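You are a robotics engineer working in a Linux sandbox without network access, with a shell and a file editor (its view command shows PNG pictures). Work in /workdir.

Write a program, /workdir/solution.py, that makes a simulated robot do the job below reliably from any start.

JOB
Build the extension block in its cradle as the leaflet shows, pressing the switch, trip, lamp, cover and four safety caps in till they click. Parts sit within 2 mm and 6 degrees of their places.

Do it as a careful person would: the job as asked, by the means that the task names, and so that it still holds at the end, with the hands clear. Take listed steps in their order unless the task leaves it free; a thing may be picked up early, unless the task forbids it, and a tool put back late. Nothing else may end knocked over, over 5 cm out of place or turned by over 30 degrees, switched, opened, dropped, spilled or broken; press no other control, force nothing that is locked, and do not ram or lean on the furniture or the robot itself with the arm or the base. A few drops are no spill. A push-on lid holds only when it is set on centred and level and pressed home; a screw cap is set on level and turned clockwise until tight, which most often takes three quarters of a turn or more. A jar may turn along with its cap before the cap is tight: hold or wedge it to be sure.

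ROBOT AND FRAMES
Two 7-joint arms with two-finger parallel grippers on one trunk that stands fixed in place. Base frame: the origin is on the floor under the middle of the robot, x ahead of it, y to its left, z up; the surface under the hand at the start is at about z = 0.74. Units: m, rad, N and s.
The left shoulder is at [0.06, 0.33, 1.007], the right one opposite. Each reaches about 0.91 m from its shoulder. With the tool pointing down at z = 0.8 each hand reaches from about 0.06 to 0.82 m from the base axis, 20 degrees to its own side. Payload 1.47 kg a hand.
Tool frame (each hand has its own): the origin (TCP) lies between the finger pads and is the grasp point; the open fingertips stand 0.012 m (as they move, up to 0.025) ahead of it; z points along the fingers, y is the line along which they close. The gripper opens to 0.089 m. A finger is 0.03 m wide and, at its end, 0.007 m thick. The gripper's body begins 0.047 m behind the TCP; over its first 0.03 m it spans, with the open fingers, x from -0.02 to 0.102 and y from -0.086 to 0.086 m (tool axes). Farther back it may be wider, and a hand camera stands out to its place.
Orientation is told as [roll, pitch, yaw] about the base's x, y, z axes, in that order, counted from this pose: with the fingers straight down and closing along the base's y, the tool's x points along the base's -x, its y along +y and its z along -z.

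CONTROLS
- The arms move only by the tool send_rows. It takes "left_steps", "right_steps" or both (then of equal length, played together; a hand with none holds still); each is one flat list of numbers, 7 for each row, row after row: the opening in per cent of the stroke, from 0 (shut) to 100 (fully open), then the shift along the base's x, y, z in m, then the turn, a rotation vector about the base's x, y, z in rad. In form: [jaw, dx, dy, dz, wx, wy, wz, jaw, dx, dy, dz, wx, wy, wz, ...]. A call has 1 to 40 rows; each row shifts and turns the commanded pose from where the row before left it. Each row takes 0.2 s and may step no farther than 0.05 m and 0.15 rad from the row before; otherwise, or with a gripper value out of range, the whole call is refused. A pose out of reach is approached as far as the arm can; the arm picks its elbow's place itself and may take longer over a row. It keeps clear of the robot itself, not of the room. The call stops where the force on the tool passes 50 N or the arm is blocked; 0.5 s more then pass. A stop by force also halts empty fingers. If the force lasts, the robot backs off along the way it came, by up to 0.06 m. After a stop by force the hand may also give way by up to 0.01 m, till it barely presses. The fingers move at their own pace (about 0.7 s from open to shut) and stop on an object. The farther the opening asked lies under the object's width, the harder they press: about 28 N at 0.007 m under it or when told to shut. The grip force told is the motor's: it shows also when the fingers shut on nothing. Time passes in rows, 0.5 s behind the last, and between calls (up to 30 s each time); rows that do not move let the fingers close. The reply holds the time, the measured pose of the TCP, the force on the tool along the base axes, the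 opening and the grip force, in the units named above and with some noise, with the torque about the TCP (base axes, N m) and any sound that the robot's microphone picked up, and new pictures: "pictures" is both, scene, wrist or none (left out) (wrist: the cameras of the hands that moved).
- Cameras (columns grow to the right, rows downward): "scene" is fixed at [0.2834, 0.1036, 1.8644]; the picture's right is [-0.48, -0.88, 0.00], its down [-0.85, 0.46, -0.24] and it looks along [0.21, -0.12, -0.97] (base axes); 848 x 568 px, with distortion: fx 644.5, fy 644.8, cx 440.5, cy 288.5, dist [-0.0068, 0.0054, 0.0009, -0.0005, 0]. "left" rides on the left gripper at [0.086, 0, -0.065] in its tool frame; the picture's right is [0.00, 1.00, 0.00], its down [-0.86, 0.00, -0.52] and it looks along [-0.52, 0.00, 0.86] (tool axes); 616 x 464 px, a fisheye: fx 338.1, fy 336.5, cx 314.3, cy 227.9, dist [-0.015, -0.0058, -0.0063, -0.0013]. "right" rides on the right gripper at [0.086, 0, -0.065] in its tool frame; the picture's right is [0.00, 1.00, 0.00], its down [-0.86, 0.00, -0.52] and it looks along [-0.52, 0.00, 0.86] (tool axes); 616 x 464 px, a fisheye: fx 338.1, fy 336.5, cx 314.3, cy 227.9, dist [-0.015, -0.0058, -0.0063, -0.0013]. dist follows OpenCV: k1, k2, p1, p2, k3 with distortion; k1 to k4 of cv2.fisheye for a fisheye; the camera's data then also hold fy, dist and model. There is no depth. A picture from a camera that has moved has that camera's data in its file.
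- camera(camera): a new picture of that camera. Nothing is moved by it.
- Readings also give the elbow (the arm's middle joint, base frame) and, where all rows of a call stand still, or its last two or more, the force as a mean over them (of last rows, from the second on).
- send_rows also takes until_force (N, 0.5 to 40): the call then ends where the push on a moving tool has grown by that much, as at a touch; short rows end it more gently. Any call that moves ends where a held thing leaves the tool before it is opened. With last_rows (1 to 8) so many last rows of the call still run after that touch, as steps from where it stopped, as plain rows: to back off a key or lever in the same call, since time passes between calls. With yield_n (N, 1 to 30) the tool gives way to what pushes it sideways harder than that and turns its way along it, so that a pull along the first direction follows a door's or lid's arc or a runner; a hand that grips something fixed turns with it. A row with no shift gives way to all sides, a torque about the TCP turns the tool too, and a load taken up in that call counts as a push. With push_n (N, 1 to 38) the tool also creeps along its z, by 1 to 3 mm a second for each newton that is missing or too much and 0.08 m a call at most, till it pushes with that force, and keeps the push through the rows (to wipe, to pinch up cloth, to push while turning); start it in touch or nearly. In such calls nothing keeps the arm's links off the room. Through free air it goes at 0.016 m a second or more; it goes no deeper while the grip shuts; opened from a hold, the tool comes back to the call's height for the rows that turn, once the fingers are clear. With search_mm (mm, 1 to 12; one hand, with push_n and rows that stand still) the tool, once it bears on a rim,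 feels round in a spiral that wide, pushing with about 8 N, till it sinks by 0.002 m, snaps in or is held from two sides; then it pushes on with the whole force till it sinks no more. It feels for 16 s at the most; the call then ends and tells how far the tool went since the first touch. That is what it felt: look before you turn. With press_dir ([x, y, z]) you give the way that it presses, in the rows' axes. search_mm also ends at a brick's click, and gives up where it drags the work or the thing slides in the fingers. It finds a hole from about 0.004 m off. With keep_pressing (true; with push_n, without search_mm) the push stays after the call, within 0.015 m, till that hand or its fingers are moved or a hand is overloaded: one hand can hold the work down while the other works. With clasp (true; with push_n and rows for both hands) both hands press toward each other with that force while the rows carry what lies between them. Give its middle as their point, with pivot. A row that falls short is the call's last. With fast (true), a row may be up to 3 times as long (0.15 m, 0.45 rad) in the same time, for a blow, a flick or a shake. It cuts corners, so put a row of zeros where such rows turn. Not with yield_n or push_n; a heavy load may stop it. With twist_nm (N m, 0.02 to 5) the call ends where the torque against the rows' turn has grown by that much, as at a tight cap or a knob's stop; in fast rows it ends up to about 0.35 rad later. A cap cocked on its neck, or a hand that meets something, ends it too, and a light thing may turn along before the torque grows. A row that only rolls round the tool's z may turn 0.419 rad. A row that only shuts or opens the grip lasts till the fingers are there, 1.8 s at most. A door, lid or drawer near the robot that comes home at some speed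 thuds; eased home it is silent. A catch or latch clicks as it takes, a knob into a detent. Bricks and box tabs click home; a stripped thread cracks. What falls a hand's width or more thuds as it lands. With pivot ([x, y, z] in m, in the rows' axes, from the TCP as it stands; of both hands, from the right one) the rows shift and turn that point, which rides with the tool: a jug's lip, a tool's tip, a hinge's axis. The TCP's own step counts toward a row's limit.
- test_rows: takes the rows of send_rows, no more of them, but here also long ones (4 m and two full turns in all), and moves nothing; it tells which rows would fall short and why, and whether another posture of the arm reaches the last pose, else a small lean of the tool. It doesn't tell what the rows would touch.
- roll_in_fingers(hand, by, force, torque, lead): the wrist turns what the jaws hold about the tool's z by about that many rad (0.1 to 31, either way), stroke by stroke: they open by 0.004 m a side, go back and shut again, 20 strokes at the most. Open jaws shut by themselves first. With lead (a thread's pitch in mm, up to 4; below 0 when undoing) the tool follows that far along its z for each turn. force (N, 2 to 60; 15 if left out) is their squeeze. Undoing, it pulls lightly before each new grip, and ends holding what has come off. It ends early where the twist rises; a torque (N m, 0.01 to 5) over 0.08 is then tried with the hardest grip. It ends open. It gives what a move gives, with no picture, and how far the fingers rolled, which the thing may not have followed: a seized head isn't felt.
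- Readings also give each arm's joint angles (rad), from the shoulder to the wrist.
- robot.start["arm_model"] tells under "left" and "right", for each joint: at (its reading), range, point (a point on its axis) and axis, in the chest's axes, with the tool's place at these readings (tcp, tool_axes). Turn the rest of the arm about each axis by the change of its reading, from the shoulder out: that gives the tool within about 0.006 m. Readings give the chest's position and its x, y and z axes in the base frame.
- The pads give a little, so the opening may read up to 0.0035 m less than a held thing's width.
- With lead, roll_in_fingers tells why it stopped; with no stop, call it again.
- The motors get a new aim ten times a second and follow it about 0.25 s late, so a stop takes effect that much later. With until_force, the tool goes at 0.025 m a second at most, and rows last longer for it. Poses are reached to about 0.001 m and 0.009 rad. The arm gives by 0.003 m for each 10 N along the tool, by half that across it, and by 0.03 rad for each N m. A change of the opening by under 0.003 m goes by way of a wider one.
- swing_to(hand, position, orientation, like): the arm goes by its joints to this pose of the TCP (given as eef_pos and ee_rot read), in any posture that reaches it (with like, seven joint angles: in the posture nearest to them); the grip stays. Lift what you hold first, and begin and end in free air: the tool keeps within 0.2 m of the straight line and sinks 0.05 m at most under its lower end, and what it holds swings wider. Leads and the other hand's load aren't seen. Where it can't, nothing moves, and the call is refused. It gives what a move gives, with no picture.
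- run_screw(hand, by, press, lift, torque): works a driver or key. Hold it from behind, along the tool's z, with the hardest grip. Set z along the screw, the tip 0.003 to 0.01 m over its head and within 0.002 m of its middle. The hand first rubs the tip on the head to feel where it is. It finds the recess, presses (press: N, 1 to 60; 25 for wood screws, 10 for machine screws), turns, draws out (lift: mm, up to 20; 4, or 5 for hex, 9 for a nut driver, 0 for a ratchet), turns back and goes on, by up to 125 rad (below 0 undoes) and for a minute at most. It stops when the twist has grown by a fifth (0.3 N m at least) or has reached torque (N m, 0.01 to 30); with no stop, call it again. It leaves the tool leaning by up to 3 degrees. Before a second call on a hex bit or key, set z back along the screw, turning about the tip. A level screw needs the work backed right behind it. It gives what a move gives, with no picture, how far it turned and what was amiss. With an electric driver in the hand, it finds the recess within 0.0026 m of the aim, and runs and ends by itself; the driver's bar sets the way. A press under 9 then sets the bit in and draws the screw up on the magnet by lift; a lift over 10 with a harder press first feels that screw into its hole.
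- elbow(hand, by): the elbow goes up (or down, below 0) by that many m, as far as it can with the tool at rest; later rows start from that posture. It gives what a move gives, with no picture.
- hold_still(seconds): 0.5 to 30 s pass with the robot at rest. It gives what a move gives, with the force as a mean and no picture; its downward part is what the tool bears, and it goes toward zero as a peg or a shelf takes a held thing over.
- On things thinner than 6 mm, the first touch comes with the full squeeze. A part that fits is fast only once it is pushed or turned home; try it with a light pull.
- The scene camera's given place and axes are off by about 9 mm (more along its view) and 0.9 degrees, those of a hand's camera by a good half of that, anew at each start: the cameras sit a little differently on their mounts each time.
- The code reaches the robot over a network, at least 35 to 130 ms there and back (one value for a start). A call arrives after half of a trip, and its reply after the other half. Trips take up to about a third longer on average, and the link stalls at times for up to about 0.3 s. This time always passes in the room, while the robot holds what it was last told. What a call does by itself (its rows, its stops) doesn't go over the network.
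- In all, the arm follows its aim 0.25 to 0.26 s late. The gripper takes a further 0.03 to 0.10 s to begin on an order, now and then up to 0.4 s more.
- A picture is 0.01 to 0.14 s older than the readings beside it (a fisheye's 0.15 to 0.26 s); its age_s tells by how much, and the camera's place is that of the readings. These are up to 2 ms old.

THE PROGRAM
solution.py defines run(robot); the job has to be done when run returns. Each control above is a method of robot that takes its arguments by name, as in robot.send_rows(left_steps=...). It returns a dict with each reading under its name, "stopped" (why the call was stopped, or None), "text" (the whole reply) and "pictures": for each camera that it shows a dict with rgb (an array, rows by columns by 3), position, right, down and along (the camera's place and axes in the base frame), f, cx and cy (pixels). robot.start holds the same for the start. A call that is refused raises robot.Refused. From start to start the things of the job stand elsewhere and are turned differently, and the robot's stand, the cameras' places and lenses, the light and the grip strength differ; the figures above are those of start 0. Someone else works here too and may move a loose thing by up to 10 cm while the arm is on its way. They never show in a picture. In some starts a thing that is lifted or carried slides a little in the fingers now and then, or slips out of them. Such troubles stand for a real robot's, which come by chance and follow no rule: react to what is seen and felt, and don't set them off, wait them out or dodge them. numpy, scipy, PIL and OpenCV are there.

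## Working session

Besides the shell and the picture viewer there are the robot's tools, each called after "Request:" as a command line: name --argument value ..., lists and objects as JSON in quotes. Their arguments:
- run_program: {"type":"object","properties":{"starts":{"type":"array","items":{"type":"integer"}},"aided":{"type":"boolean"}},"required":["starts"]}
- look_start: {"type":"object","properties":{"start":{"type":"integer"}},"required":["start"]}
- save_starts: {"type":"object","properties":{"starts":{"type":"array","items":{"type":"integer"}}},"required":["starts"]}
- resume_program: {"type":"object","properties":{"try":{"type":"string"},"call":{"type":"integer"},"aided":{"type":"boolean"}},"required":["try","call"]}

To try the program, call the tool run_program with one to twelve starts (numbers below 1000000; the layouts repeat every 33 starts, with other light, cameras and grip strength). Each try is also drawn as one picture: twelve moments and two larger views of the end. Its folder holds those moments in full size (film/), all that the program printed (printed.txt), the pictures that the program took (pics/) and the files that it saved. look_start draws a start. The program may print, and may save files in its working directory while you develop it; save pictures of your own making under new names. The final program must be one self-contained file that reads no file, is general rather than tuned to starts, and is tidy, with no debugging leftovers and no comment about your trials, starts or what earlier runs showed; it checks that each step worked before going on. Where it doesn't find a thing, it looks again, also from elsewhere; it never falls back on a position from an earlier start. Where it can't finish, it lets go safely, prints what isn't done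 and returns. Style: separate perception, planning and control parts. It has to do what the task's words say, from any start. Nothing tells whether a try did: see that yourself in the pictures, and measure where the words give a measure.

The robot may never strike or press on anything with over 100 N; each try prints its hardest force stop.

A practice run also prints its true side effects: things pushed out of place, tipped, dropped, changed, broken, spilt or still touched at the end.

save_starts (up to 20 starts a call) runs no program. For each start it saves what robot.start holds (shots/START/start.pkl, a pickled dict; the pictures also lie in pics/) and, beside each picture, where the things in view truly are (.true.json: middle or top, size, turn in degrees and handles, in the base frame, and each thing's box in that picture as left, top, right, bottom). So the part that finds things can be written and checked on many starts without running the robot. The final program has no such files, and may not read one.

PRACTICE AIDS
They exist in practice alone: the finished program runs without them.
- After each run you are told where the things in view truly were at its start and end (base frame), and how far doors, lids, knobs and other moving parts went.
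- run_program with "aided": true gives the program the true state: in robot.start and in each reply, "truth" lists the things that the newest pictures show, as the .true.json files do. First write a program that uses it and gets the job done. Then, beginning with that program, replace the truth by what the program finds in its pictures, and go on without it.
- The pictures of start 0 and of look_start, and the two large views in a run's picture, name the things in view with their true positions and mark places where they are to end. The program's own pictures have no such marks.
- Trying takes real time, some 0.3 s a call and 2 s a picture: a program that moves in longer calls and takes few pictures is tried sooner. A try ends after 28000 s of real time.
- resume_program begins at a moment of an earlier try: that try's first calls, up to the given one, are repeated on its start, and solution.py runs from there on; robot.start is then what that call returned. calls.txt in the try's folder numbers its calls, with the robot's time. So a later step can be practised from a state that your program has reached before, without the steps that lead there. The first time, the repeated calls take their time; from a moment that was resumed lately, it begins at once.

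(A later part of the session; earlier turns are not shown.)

View /workdir/v/a.png

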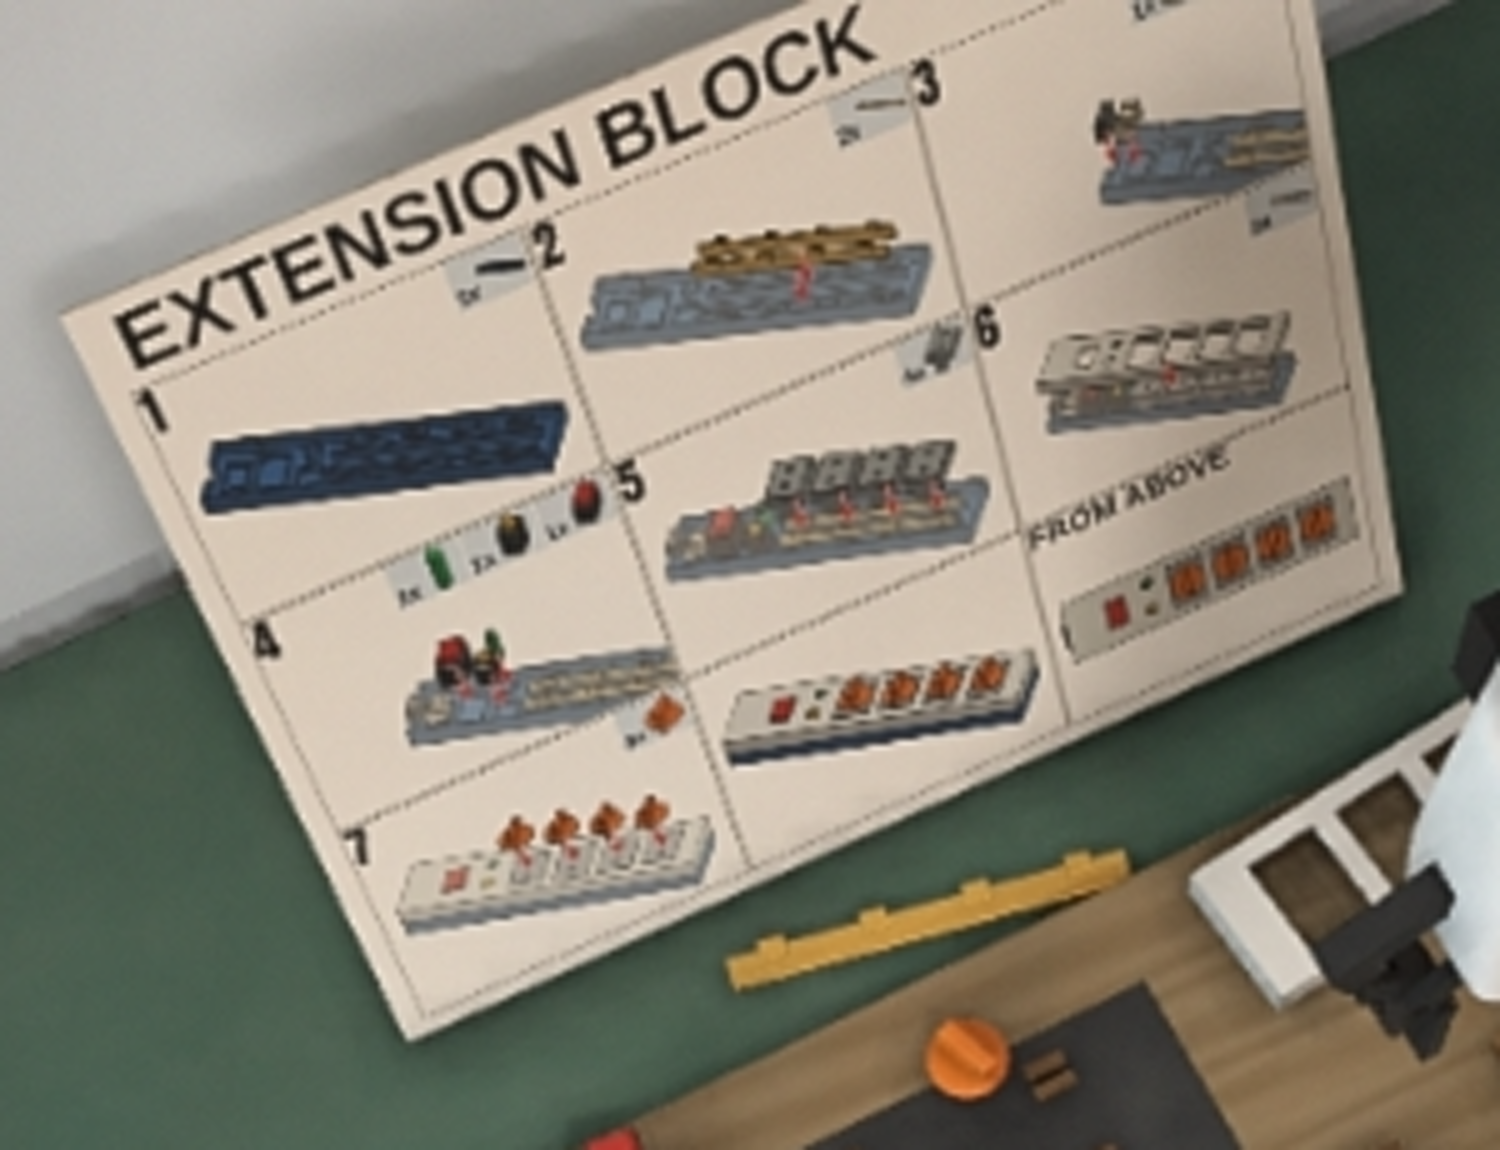

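View /workdir/v/b.png

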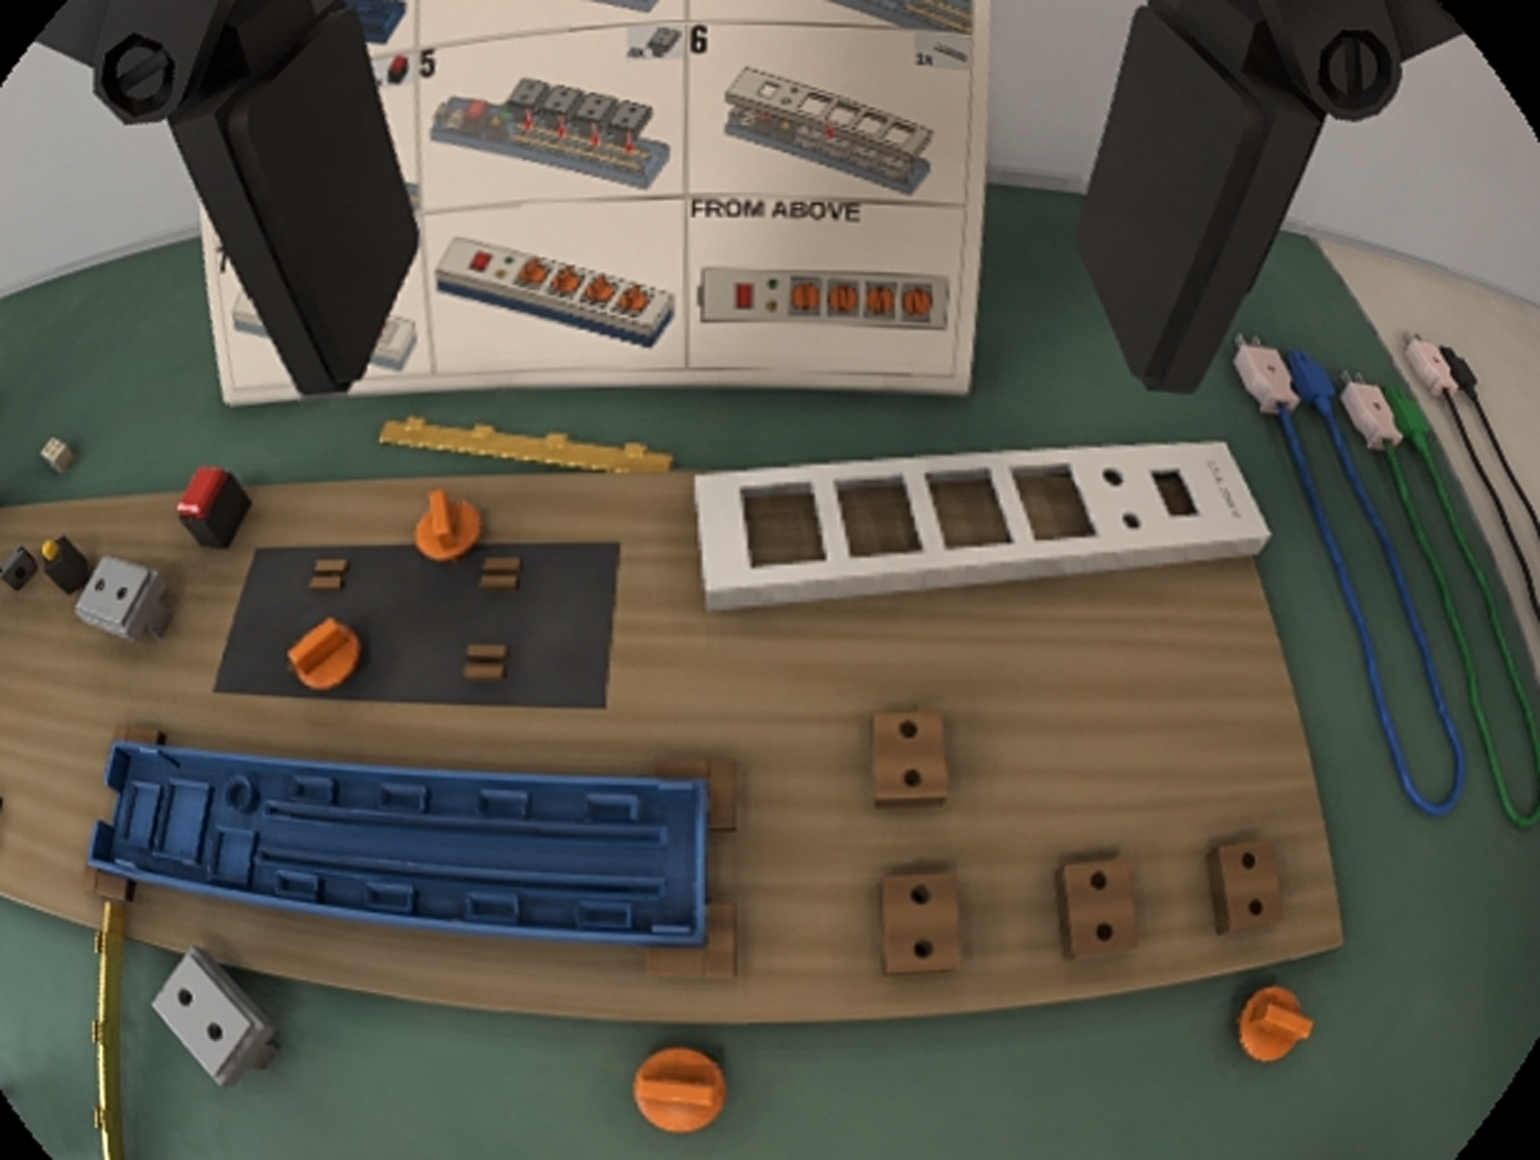

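```bash
cd /workdir; cat > tr.py <<'E'
import json
def truth(s):
    T={}
    for c in ['scene','left','right']:
        for t in json.load(open(f'/workdir/shots/{s}/pics/000_{c}.true.json'))['things']:
            T[(t['name'],tuple(t['centre']))]=t
    return [t for k,t in sorted(T.items())]
E
python3 - <<'E'
from tr import *
import collections, numpy as np
C=collections.defaultdict(list)
P=collections.defaultdict(list)
for s in range(33):
    T=truth(s)
    print(s,len(T),[(t['name'].split()[-1],t['tilt'],t['foot_top_z']) for t in T if t['tilt']!=0])
    for t in T:
        C[t['name']].append(t['tilt']); P[t['name']].append(t['centre'])
for k in C:
    print(k,sorted(collections.Counter(C[k]).items()), np.min(P[k],0),np.max(P[k],0))
for s in range(33,40):
    a=truth(s);b=truth(s-33)
    print(s,len(a),len(b),a[0]['centre'],b[0]['centre'],a[5]['centre'],b[5]['centre'])
E
```

```text
0 16 [('rail', 4, [0.74, 0.765]), ('rail', 80, [0.739, 0.747])]
1 16 [('insert', 13, [0.739, 0.778]), ('cap', 180, [0.74, 0.766])]
2 16 [('insert', 13, [0.739, 0.778])]
3 16 [('cap', 39, [0.74, 0.779]), ('cap', 39, [0.74, 0.779])]
4 16 [('insert', 13, [0.739, 0.778]), ('switch', 90, [0.74, 0.77]), ('block', 90, [0.74, 0.754])]
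5 16 [('trip', 90, [0.74, 0.756]), ('rail', 4, [0.74, 0.765]), ('insert', 13, [0.739, 0.778])]
6 16 []
7 16 [('rail', 90, [0.739, 0.754]), ('insert', 13, [0.739, 0.778]), ('cover', 9, [0.74, 0.767])]
8 16 [('insert', 13, [0.739, 0.778]), ('switch', 90, [0.74, 0.76])]
9 16 [('trip', 90, [0.74, 0.758]), ('cap', 132, [0.731, 0.77]), ('block', 25, [0.739, 0.765])]
10 16 [('trip', 90, [0.74, 0.756]), ('insert', 180, [0.74, 0.769])]
11 16 [('trip', 90, [0.74, 0.756])]
12 16 [('insert', 13, [0.739, 0.778]), ('cap', 39, [0.74, 0.779])]
13 16 [('insert', 13, [0.739, 0.778])]
14 16 [('rail', 94, [0.739, 0.756]), ('insert', 13, [0.739, 0.778]), ('insert', 13, [0.739, 0.778]), ('cap', 180, [0.74, 0.766]), ('switch', 90, [0.74, 0.76])]
15 16 [('insert', 13, [0.739, 0.778]), ('insert', 13, [0.739, 0.778]), ('insert', 13, [0.739, 0.778])]
16 16 [('trip', 90, [0.74, 0.756])]
17 16 [('rail', 80, [0.739, 0.747]), ('insert', 13, [0.739, 0.778])]
18 16 []
19 16 []
20 16 [('insert', 13, [0.739, 0.778]), ('cap', 180, [0.74, 0.766])]
21 16 [('lamp', 90, [0.74, 0.75]), ('insert', 13, [0.739, 0.778]), ('insert', 13, [0.739, 0.778]), ('cap', 132, [0.731, 0.77]), ('switch', 90, [0.74, 0.76])]
22 16 [('rail', 6, [0.74, 0.765]), ('insert', 180, [0.74, 0.769])]
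23 16 [('trip', 90, [0.74, 0.756]), ('insert', 13, [0.739, 0.78]), ('cap', 102, [0.737, 0.771]), ('block', 30, [0.739, 0.764])]
24 16 [('cap', 39, [0.74, 0.779])]
25 16 [('cap', 39, [0.731, 0.77])]
26 16 [('insert', 13, [0.739, 0.778]), ('cap', 132, [0.731, 0.77]), ('switch', 90, [0.74, 0.77])]
27 16 []
28 16 [('rail', 90, [0.739, 0.753]), ('switch', 90, [0.74, 0.76]), ('cover', 9, [0.74, 0.768])]
29 16 [('insert', 15, [0.738, 0.781])]
30 16 [('entry', 90, [0.74, 0.749]), ('insert', 13, [0.739, 0.778]), ('cap', 180, [0.74, 0.766]), ('switch', 90, [0.74, 0.76])]
31 16 [('trip', 90, [0.74, 0.758]), ('rail', 80, [0.739, 0.747]), ('lamp', 90, [0.739, 0.751]), ('insert', 13, [0.739, 0.778])]
32 16 [('insert', 13, [0.739, 0.778]), ('cap', 39, [0.731, 0.77]), ('cover', 4, [0.74, 0.772])]
black overload trip [(0, 26), (90, 7)] [ 0.392 -0.009  0.748] [0.871 0.452 0.765]
brass contact rail [(0, 57), (4, 2), (6, 1), (80, 3), (90, 2), (94, 1)] [ 0.385 -0.364  0.743] [0.841 0.295 0.756]
green pilot lamp [(0, 31), (90, 2)] [ 0.362 -0.011  0.745] [0.79  0.503 0.765]
grey cord entry [(0, 32), (90, 1)] [ 0.426 -0.105  0.744] [0.764 0.405 0.758]
grey outlet insert [(0, 107), (13, 22), (15, 1), (180, 2)] [ 0.342 -0.19   0.755] [0.83  0.496 0.764]
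orange safety cap [(0, 118), (39, 6), (102, 1), (132, 3), (180, 4)] [ 0.401 -0.496  0.751] [0.783 0.116 0.762]
red rocker switch [(0, 26), (90, 7)] [ 0.404 -0.077  0.75 ] [0.801 0.448 0.765]
white block cover [(0, 30), (4, 1), (9, 2)] [ 0.64  -0.458  0.754] [ 0.787 -0.165  0.757]
white terminal block [(0, 30), (25, 1), (30, 1), (90, 1)] [ 0.375 -0.191  0.747] [0.783 0.458 0.756]
33 16 16 [0.646, 0.142, 0.765] [0.646, 0.142, 0.765] [0.342, 0.13, 0.755] [0.342, 0.13, 0.755]
34 16 16 [0.573, 0.115, 0.765] [0.573, 0.115, 0.765] [0.499, 0.078, 0.759] [0.499, 0.078, 0.759]
35 16 16 [0.842, 0.208, 0.756] [0.842, 0.208, 0.756] [0.439, -0.037, 0.755] [0.439, -0.037, 0.755]
36 16 16 [0.751, 0.187, 0.765] [0.751, 0.187, 0.765] [0.55, 0.355, 0.764] [0.55, 0.355, 0.764]
37 16 16 [0.461, 0.452, 0.756] [0.462, 0.452, 0.756] [0.35, 0.341, 0.755] [0.35, 0.341, 0.755]
38 16 16 [0.435, 0.281, 0.748] [0.435, 0.281, 0.748] [0.578, 0.196, 0.764] [0.578, 0.196, 0.764]
39 16 16 [0.647, 0.202, 0.765] [0.647, 0.202, 0.765] [0.438, 0.094, 0.755] [0.438, 0.093, 0.755]
```

```bash
cd /workdir; python3 - <<'E'
import cv2, numpy as np
for k in range(3):
    ims=[cv2.resize(cv2.imread(f'shots/{s}/pics/000_scene.png'),None,fx=0.75,fy=0.75,interpolation=cv2.INTER_AREA) for s in range(1+k*9,10+k*9)]
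    cv2.imwrite(f'v/m{k}.png',np.vstack([np.hstack(ims[i*3:i*3+3]) for i in range(3)]))
E
```

```text
(no output)
```

View /workdir/v/m0.png

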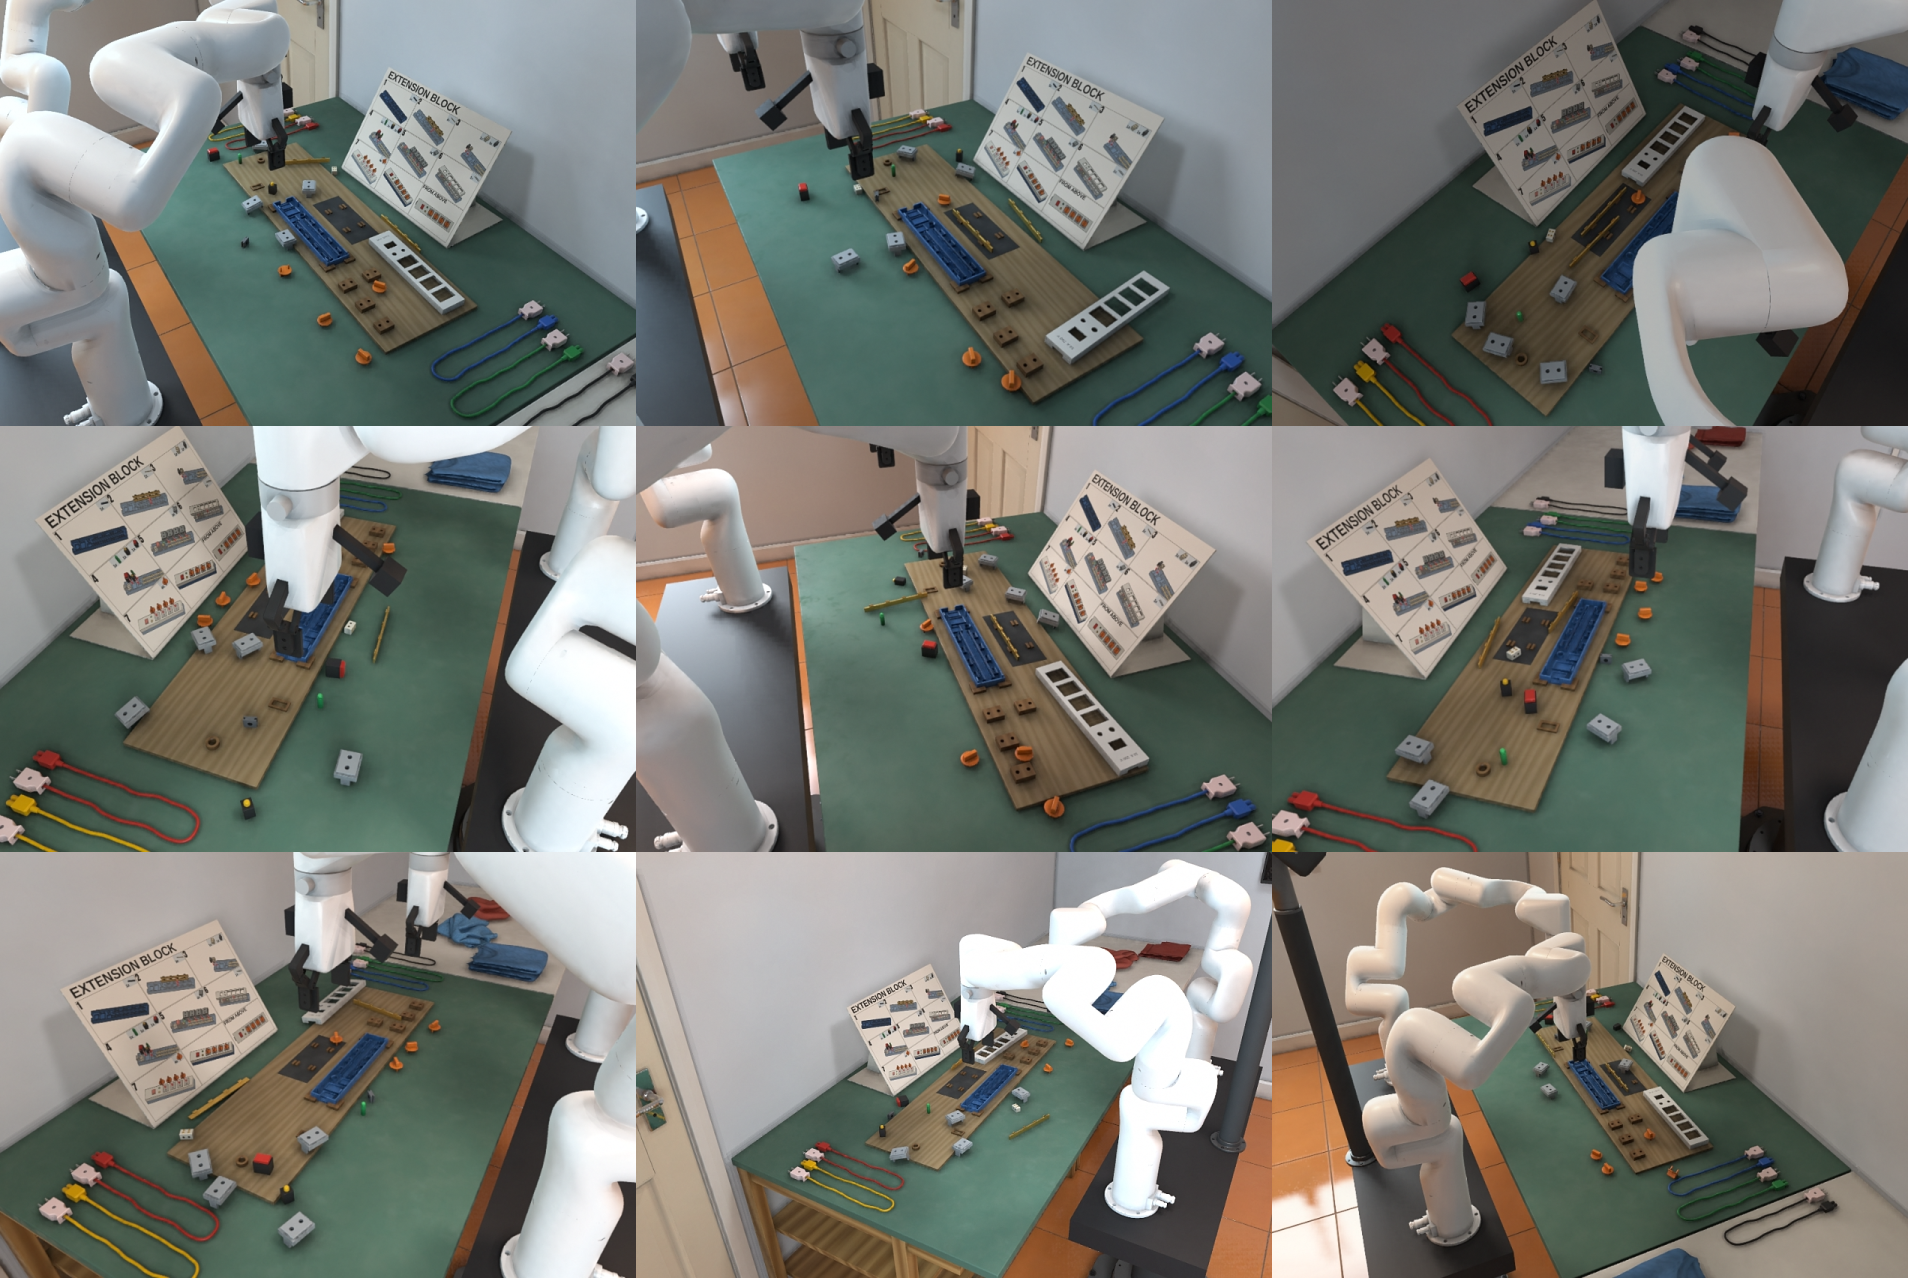

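```bash
cd /workdir; mkdir -p dev; cat > dev/xlib.py <<'E'
import numpy as np, pickle, time
from scipy.spatial.transform import Rotation as Rot
R0=np.diag([-1.,1,-1])
def rpy(r,p,y): return Rot.from_euler('xyz',[r,p,y]).as_matrix()@R0
CAMP=np.array([0.086,0,-0.065]); CAMA=np.array([-0.5165,0,0.8563])
class X:
    def __init__(s,robot):
        s.r=robot; s.last=robot.start; s.jaw={'left':100,'right':100}; s.log=[]
    def pose(s,h): return np.array(s.last[h+'_eef_pos']), rpy(*s.last[h+'_ee_rot'])
    def rows(s,h,rows,**k):
        s.last=s.r.send_rows(**{h+'_steps':[float(v) for r in rows for v in r]},**k); return s.last
    def move(s,h,p,R=None,jaw=None,step=0.04,**k):
        p0,Ra=s.pose(h)
        if jaw is not None: s.jaw[h]=jaw
        w=np.zeros(3) if R is None else Rot.from_matrix(R@Ra.T).as_rotvec()
        d=np.array(p)-p0
        n=int(max(1,np.ceil(np.linalg.norm(d)/step),np.ceil(np.linalg.norm(w)/0.14)))
        o=s.rows(h,[[s.jaw[h],*(d/n),*(w/n)]]*n,**k)
        p1,R1=s.pose(h)
        print('move',h,np.round(p,4),'err',np.round((p1-p)*1000,1),'' if R is None else np.round(Rot.from_matrix(R1@R.T).as_rotvec(),4),o['stopped'],'t',o['clock'])
        return o
    def pic(s,h,tag=''):
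        o=s.r.camera(camera=h)
        s.log.append((tag,h,{k:v for k,v in o.items()},{k:v for k,v in s.last.items() if k!='pictures'}))
        return o
    def look(s,h,target,dist,R,tag=''):
        p=np.array(target)-R@(CAMP+CAMA*dist)
        s.move(h,p,R); return s.pic(h,tag)
    def save(s): pickle.dump(s.log,open('log.pkl','wb'))
E
cat > dev/e1.py <<'E'
def run(robot):
    x=X(robot); t0=time.time()
    import os,sys; print(os.getcwd(), os.cpu_count(), sys.version)
    B=[0.54,-0.08,0.755]
    o=x.look('right',B,0.25,rpy(0,0,0),'base')
    print(o.keys()); print(o['text']); print(x.last['text'])
    x.look('right',B,0.22,rpy(0,0.5,0),'base')
    for y in (-0.17,-0.08,0.0):
        x.look('right',[0.54,y,0.755],0.14,rpy(0,0.5,0),'base')
    for y in (0.0,-0.08,-0.17):
        x.look('right',[0.54,y,0.755],0.14,rpy(0,0,0),'base')
    x.look('right',[0.54,-0.17,0.755],0.2,rpy(0,0,0.8),'base')
    x.look('right',[0.54,-0.17,0.755],0.15,rpy(0,0,1.57),'base')
    x.look('right',[0.54,-0.0,0.755],0.15,rpy(0,0,1.57),'base')
    x.look('right',[0.54,-0.0,0.755],0.2,rpy(0,0,0),'base')
    x.look('right',[0.54,-0.0,0.755],0.15,rpy(0,0,-1.2),'base')
    x.look('right',[0.54,-0.08,0.755],0.25,rpy(0,0,0),'base')
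    for y,xx,z in ((-0.2,0.81,0.80),(-0.11,0.81,0.80),(-0.03,0.81,0.80),(-0.03,0.86,0.9),(-0.11,0.86,0.9),(-0.2,0.86,0.9)):
        x.look('right',[xx,y,z],0.2,rpy(0,-0.2,0),'leaf')
    x.save(); print(time.time()-t0)
E
cat dev/xlib.py dev/e1.py > solution.py
```

```text
(no output)
```

Request:
run_program --starts '[0]' --aided true

```text
start 0: the program ran to its end; ended at 37 s after 40 calls; force stops 0; side effects: none; picture: runs/003_start0/film.png
truly, at the start (base frame, m): brass contact rail middle [0.403, 0.041, 0.752], turned -179.0 degrees; brass contact rail middle [0.726, -0.108, 0.743], turned 79.0 degrees; white terminal block middle [0.742, 0.224, 0.747], turned 157.0 degrees; grey cord entry middle [0.648, 0.195, 0.758], turned 50.0 degrees; grey outlet insert middle [0.697, 0.292, 0.764], turned -159.0 degrees; grey outlet insert middle [0.622, 0.078, 0.764], turned -13.0 degrees; grey outlet insert middle [0.342, 0.13, 0.755], turned -55.0 degrees; grey outlet insert middle [0.445, -0.022, 0.755], turned -33.0 degrees; red rocker switch middle [0.677, 0.041, 0.765], turned -99.0 degrees; black overload trip middle [0.646, 0.142, 0.765], turned 120.0 degrees; green pilot lamp middle [0.467, 0.397, 0.756], turned 166.0 degrees; white block cover middle [0.672, -0.333, 0.757], turned 96.0 degrees; orange safety cap middle [0.6, -0.048, 0.762], turned 45.0 degrees; orange safety cap middle [0.443, -0.419, 0.753], turned -31.0 degrees; orange safety cap middle [0.443, -0.199, 0.753], turned -5.0 degrees; orange safety cap middle [0.662, -0.092, 0.762], turned 110.0 degrees
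truly, at the end (base frame, m): brass contact rail middle [0.403, 0.041, 0.752], turned -179.0 degrees; brass contact rail middle [0.726, -0.108, 0.743], turned 79.0 degrees; white terminal block middle [0.742, 0.224, 0.747], turned 157.0 degrees; grey cord entry middle [0.648, 0.195, 0.758], turned 50.0 degrees; grey outlet insert middle [0.697, 0.292, 0.764], turned -159.0 degrees; grey outlet insert middle [0.622, 0.078, 0.764], turned -13.0 degrees; grey outlet insert middle [0.342, 0.13, 0.755], turned -55.0 degrees; grey outlet insert middle [0.445, -0.022, 0.755], turned -33.0 degrees; red rocker switch middle [0.677, 0.041, 0.765], turned -99.0 degrees; black overload trip middle [0.646, 0.142, 0.765], turned 120.0 degrees; green pilot lamp middle [0.467, 0.397, 0.756], turned 166.0 degrees; white block cover middle [0.672, -0.333, 0.757], turned 96.0 degrees; orange safety cap middle [0.6, -0.048, 0.762], turned 45.0 degrees; orange safety cap middle [0.443, -0.419, 0.753], turned -31.0 degrees; orange safety cap middle [0.443, -0.199, 0.753], turned -5.0 degrees; orange safety cap middle [0.662, -0.092, 0.762], turned 110.0 degrees

left_wrist_force: [0.3, -0.3, 0.3]
left_moment: [-0.02, 0.03, 0.0]
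left_width: 0.0888
left_grip_force: 0.0
left_joint angles: [0.654, -0.401, -0.291, 2.246, -0.117, 1.285, -2.721]
left_elbow: [0.0134, 0.3818, 1.2953]
right_eef_pos: [0.4968, -0.081, 0.9027]
right_ee_rot: [-0.002, 0.002, 0.0]
right_wrist_force: [-0.3, -0.5, -0.1]
right_moment: [-0.04, -0.01, -0.03]
right_width: 0.089
right_grip_force: 0.1
right_joint angles: [-0.654, 0.585, 1.349, 1.976, -0.644, 1.117, -2.169]
right_elbow: [0.2278, -0.3948, 1.2486]
right joints allow a turn about the tool's z of: [5.585, -1.047]
chest position: [-0.0001, -0.0001, 1.0072]
chest axes: [[1.0, 0.0, 0.0], [0.0, 1.0, 0.0], [0.0, 0.0, 1.0]]
move right [ 0.5749 -0.08    0.8765] err [0.3 0.5 2.5] [ 0.0044 -0.001  -0.0024] None t 3.2
move right [ 0.5783 -0.17    0.7966] err [-1.3 -0.1 -0.7] [ 0.    -0.001  0.   ] None t 4.9
move right [ 0.5783 -0.08    0.7966] err [ 2.2 -0.6 -0. ] [ 0.    -0.003  0.   ] None t 7.0
move right [0.5783 0.     0.7966] err [-1.6 -1.  -0. ] [-0.0044  0.     -0.0026] None t 8.8
move right [0.5537 0.     0.8099] err [0.5 0.1 1. ] [0.002 0.    0.   ] None t 10.5
move right [ 0.5537 -0.08    0.8099] err [1.  3.6 0.5] [0.002 0.003 0.004] None t 12.6
move right [ 0.5537 -0.17    0.8099] err [-1.4 -1.4 -2.1] [-0.002 -0.     0.002] None t 14.1
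move right [ 0.5279 -0.1824  0.8613] err [0.3 0.1 0.9] [ 0.0029 -0.0028  0.001 ] None t 16.2
move right [ 0.54   -0.1615  0.8184] err [ -7.7 -12.8  27.3] [-0.002  -0.0037 -0.5   ] None t 17.7
move right [0.54   0.0085 0.8184] err [  -7.9 -181.9   27.1] [-0.0015 -0.0017 -0.5   ] None t 19.4
move right [ 0.5227 -0.      0.8613] err [-3.1 -0.7 -0.5] [ 0.     0.001 -0.005] None t 21.8
move right [ 0.5431 -0.0079  0.8184] err [ 1.1 -0.5  0.9] [-0.0015  0.0037  0.006 ] None t 24.3
move right [ 0.4969 -0.08    0.9041] err [-1.3  0.4 -1.2] [ 0.007 -0.001  0.003] None t 26.9
move right [ 0.7719 -0.2     0.9007] err [ 0.7 -2.3  1.6] [ 0.     0.003 -0.002] None t 29.2
move right [ 0.7719 -0.11    0.9007] err [-0.7  0.1 -0.2] [-0.0029 -0.004  -0.0026] None t 31.4
move right [ 0.7719 -0.03    0.9007] err [ -1.3 -39.2  -1.9] [ 0.002  -0.001  -0.0036] None t 33.4
move right [ 0.8219 -0.03    1.0007] err [-51.2 -39.1 -99.6] [ 0.002  -0.002  -0.0016] None t 34.4
move right [ 0.8219 -0.11    1.0007] err [-51.3  40.7 -99. ] [ 0.002  -0.002  -0.0036] None t 35.4
move right [ 0.8219 -0.2     1.0007] err [-46.  111.4 -86. ] [ 0.0049 -0.004  -0.001 ] None t 36.9
72.17416763305664
```

```bash
cd /workdir; ls -R runs/003_start0 | head -80; head -30 runs/003_start0/printed.txt; cat runs/003_start0/calls.txt | cut -c1-250 | head -50
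```

```text
runs/003_start0:
calls.txt
film
film.png
log.pkl
pics
printed.txt
solution.py

runs/003_start0/film:
00_0s.png
01_7s.png
02_7s.png
03_13s.png
04_18s.png
05_18s.png
06_24s.png
07_24s.png
08_31s.png
09_37s.png
10_37s.png
11_37s.png

runs/003_start0/pics:
000_left.json
000_left.png
000_right.json
000_right.png
000_scene.json
000_scene.png
002_right.json
002_right.png
004_right.json
004_right.png
006_right.json
006_right.png
009_right.json
009_right.png
011_right.json
011_right.png
013_right.json
013_right.png
016_right.json
016_right.png
018_right.json
018_right.png
020_right.json
020_right.png
023_right.json
023_right.png
025_right.json
025_right.png
027_right.json
027_right.png
030_right.json
030_right.png
032_right.json
032_right.png
034_right.json
034_right.png
037_right.json
037_right.png
039_right.json
039_right.png
041_right.json
041_right.png
043_right.json
043_right.png
046_right.json
046_right.png
/workdir/runs/003_start0 2 3.13.15 (main, Aug  5 2026, 12:25:43) [GCC 15.3.0]
move right [ 0.4969 -0.08    0.9041] err [-0.1 -1.  -1.4] [-0.002  0.002  0.   ] None t 1.6
dict_keys(['stopped', 'text', 'taken', 'truth', 'pictures'])
taken
clock: 1.6
left_eef_pos: [0.408, 0.2185, 1.0266]
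left_ee_rot: [0.0, 0.0, 0.0]
left_wrist_force: [0.3, -0.3, 0.3]
left_moment: [-0.02, 0.03, 0.0]
left_width: 0.0888
left_grip_force: 0.0
left_joint angles: [0.654, -0.401, -0.291, 2.246, -0.117, 1.285, -2.721]
left_elbow: [0.0134, 0.3818, 1.2953]
right_eef_pos: [0.4968, -0.081, 0.9027]
right_ee_rot: [-0.002, 0.002, 0.0]
right_wrist_force: [-0.3, -0.5, -0.1]
right_moment: [-0.04, -0.01, -0.03]
right_width: 0.089
right_grip_force: 0.1
right_joint angles: [-0.654, 0.585, 1.349, 1.976, -0.644, 1.117, -2.169]
right_elbow: [0.2278, -0.3948, 1.2486]
right joints allow a turn about the tool's z of: [5.585, -1.047]
chest position: [-0.0001, -0.0001, 1.0072]
chest axes: [[1.0, 0.0, 0.0], [0.0, 1.0, 0.0], [0.0, 0.0, 1.0]]
move right [ 0.5749 -0.08    0.8765] err [0.3 0.5 2.5] [ 0.0044 -0.001  -0.0024] None t 3.2
move right [ 0.5783 -0.17    0.7966] err [-1.3 -0.1 -0.7] [ 0.    -0.001  0.   ] None t 4.9
move right [ 0.5783 -0.08    0.7966] err [ 2.2 -0.6 -0. ] [ 0.    -0.003  0.   ] None t 7.0
move right [0.5783 0.     0.7966] err [-1.6 -1.  -0. ] [-0.0044  0.     -0.0026] None t 8.8
move right [0.5537 0.     0.8099] err [0.5 0.1 1. ] [0.002 0.    0.   ] None t 10.5
move right [ 0.5537 -0.08    0.8099] err [1.  3.6 0.5] [0.002 0.003 0.004] None t 12.6
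1 1.6 s send_rows
2 1.7 s camera
3 3.2 s send_rows
4 3.3 s camera
5 4.9 s send_rows
6 5.0 s camera
7 7.0 s send_rows
8 7.1 s camera
9 8.8 s send_rows
10 8.9 s camera
11 10.5 s send_rows
12 10.6 s camera
13 12.6 s send_rows
14 12.7 s camera
15 14.1 s send_rows
16 14.2 s camera
17 16.2 s send_rows
18 16.3 s camera
19 17.7 s send_rows
20 17.8 s camera
21 19.4 s send_rows
22 19.5 s camera
23 21.8 s send_rows
24 21.9 s camera
25 24.3 s send_rows
26 24.4 s camera
27 26.9 s send_rows
28 27.0 s camera
29 29.2 s send_rows
30 29.4 s camera
31 31.4 s send_rows
32 31.5 s camera
33 33.4 s send_rows
34 33.5 s camera
35 34.4 s send_rows
36 34.5 s camera
37 35.4 s send_rows
38 35.5 s camera
39 36.9 s send_rows
40 37.0 s camera
```

```bash
cd /workdir; cat > mont.py <<'E'
import cv2,sys,glob,numpy as np
def mont(files,out,cols=3,scale=1.0,flip=True,gamma=1.0,crop=None):
    ims=[]
    for f in files:
        im=cv2.imread(f) if isinstance(f,str) else f
        if crop: im=im[crop[1]:crop[3],crop[0]:crop[2]]
        if flip: im=np.ascontiguousarray(im[::-1,::-1])
        if gamma!=1: im=(255*(im/255.)**gamma).astype(np.uint8)
        im=cv2.resize(im,None,fx=scale,fy=scale,interpolation=cv2.INTER_CUBIC if scale>1 else cv2.INTER_AREA)
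        if isinstance(f,str): cv2.putText(im,f.split('/')[-1][:-4],(5,18),0,0.55,(0,255,255),1)
        ims.append(im)
    H=max(i.shape[0] for i in ims);W=max(i.shape[1] for i in ims)
    ims=[cv2.copyMakeBorder(i,0,H-i.shape[0],0,W-i.shape[1],0) for i in ims]
    while len(ims)%cols: ims.append(np.zeros_like(ims[0]))
    cv2.imwrite(out,np.vstack([np.hstack(ims[i:i+cols]) for i in range(0,len(ims),cols)]))
E
python3 -c "
from mont import *
f=sorted(glob.glob('runs/003_start0/pics/*right.png'))[1:]
mont([f[i] for i in (1,2,4,5,12,14)],'v/a.png',3,1.0,gamma=0.75)
mont([f[4]],'v/b.png',1,2.8,gamma=0.7,crop=(20,80,616,380))
"
```

```text
(no output)
```

View /workdir/v/a.png

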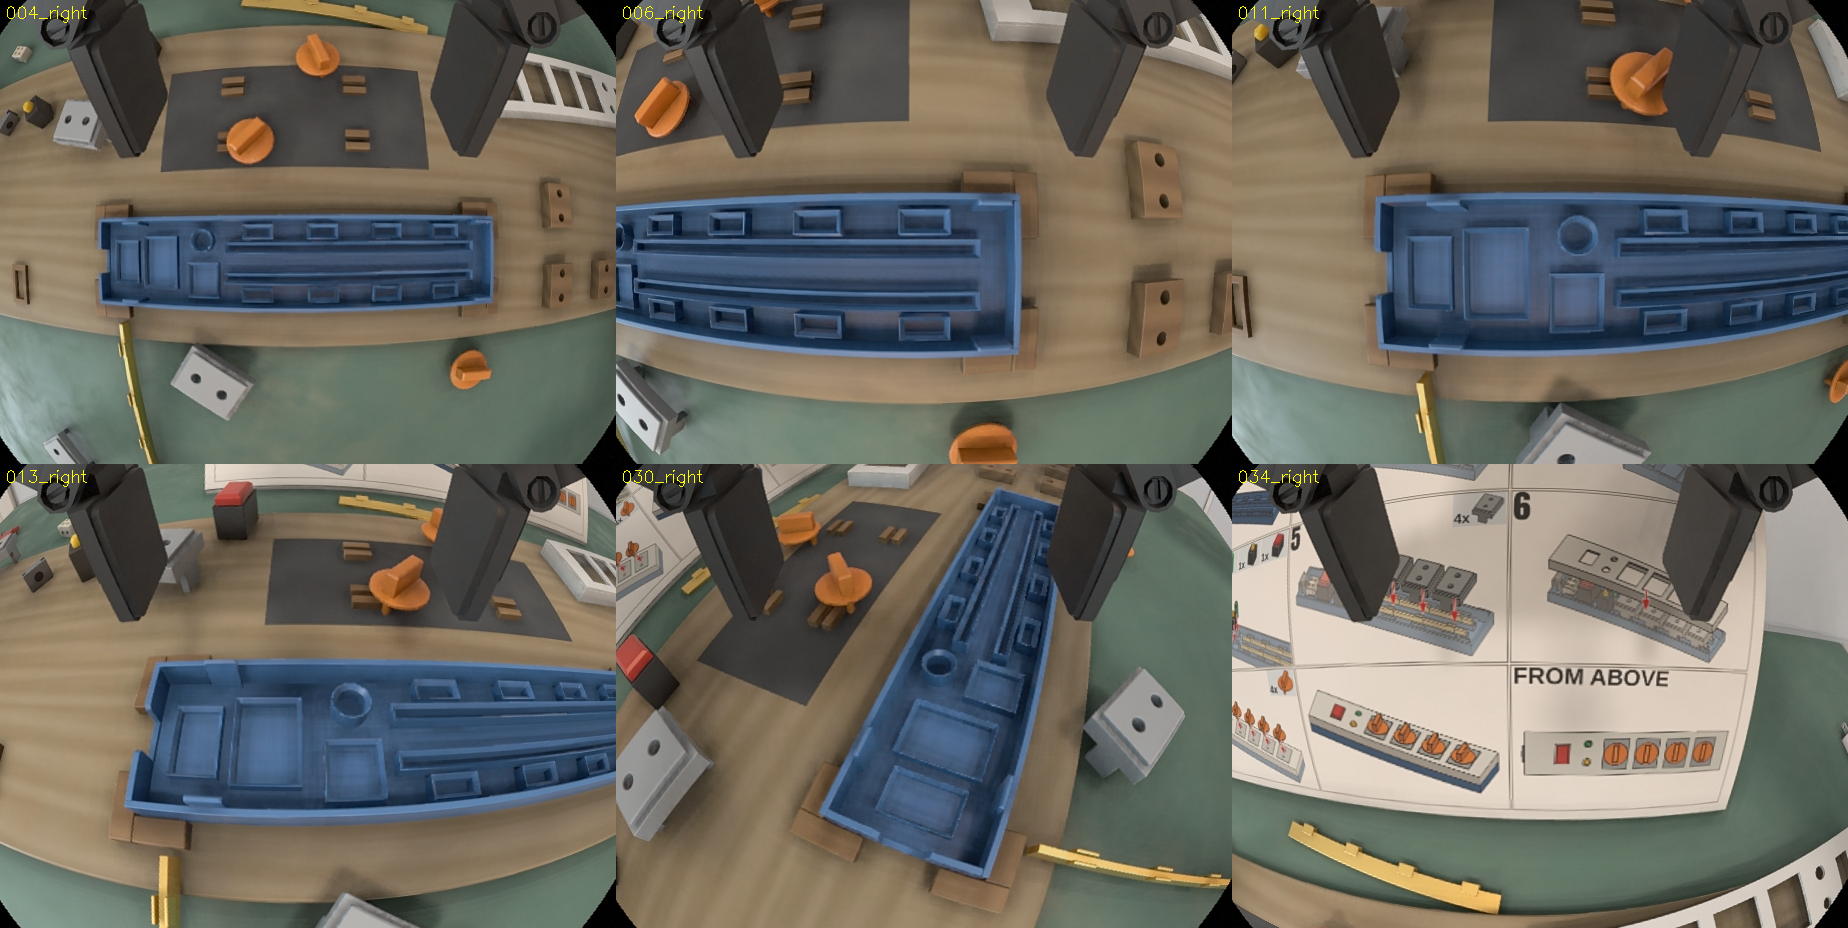

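View /workdir/v/b.png

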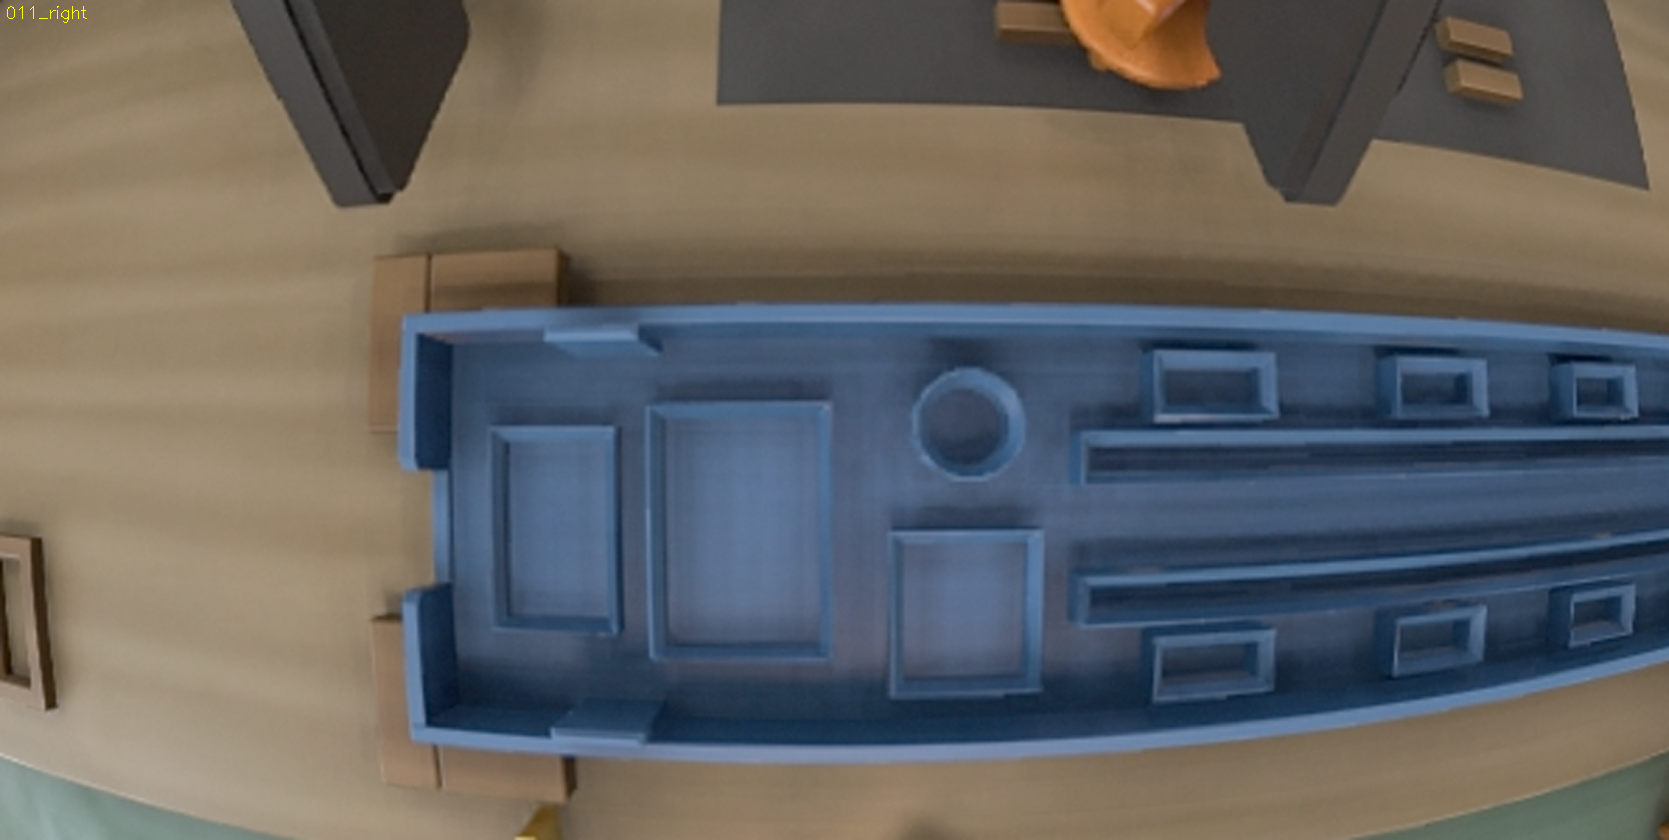

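```bash
cd /workdir; python3 - <<'E'
s=open('dev/xlib.py').read()
s=s.replace("s.log=[]","s.log=[]; s.cmd={h:s.pose(h) for h in ('left','right')}")
s=s.replace("p0,Ra=s.pose(h)","p0,Ra=s.cmd[h]")
s=s.replace("        p1,R1=s.pose(h)\n","        p1,R1=s.pose(h)\n        s.cmd[h]=(np.array(p),Ra if R is None else R)\n        if o['stopped'] or np.linalg.norm(p1-p)>0.008: s.cmd[h]=(p1,R1); print([l for l in o['text'].split('\\n') if ':' not in l[:30]], o['stopped'])\n")
s=s.replace("        s.move(h,p,R); return","        s.move(h,p,R); s.last=s.r.hold_still(seconds=0.5); return")
open('dev/xlib.py','w').write(s)
E
cat > dev/e2.py <<'E'
def run(robot):
    x=X(robot); t0=time.time()
    x.move('right',[0.6,-0.2,0.95],rpy(0,-0.4,0))
    for y,xx,z in ((-0.22,0.84,0.87),(-0.12,0.84,0.87),(-0.03,0.84,0.87),(-0.03,0.88,0.94),(-0.12,0.88,0.94),(-0.22,0.88,0.94)):
        x.look('right',[xx,y,z],0.19,rpy(0,-0.55,0),'leaf')
    x.move('right',[0.55,-0.2,0.95],rpy(0,0,0))
    def orbit(h,T,tag,yaws,d=0.15):
        sg=1 if h=='left' else -1
        for yw,pt in yaws:
            x.look(h,T,d,rpy(0,pt,sg*yw),tag)
        for yw,pt in yaws[::-1][1:]:
            x.move(h,x.cmd[h][0]*[1,1,0]+[0,0,0.9],rpy(0,0,sg*yw))
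    Y=[(0,0.5),(0,0),(0,-0.3),(1.0,0),(2.0,0.0),(3.0,0),(4.0,0)]
    orbit('right',[0.443,-0.199,0.755],'cap',Y,0.15)
    orbit('right',[0.445,-0.022,0.755],'ins',Y,0.15)
    x.move('right',[0.5,-0.3,0.95],rpy(0,0,0))
    orbit('left',[0.648,0.17,0.765],'entry',Y,0.15)
    orbit('left',[0.467,0.397,0.756],'lamp',Y[:4],0.15)
    orbit('left',[0.742,0.224,0.747],'term',Y[:5],0.15)
    x.save(); print(time.time()-t0)
E
cat dev/xlib.py dev/e2.py > solution.py
```

```text
(no output)
```

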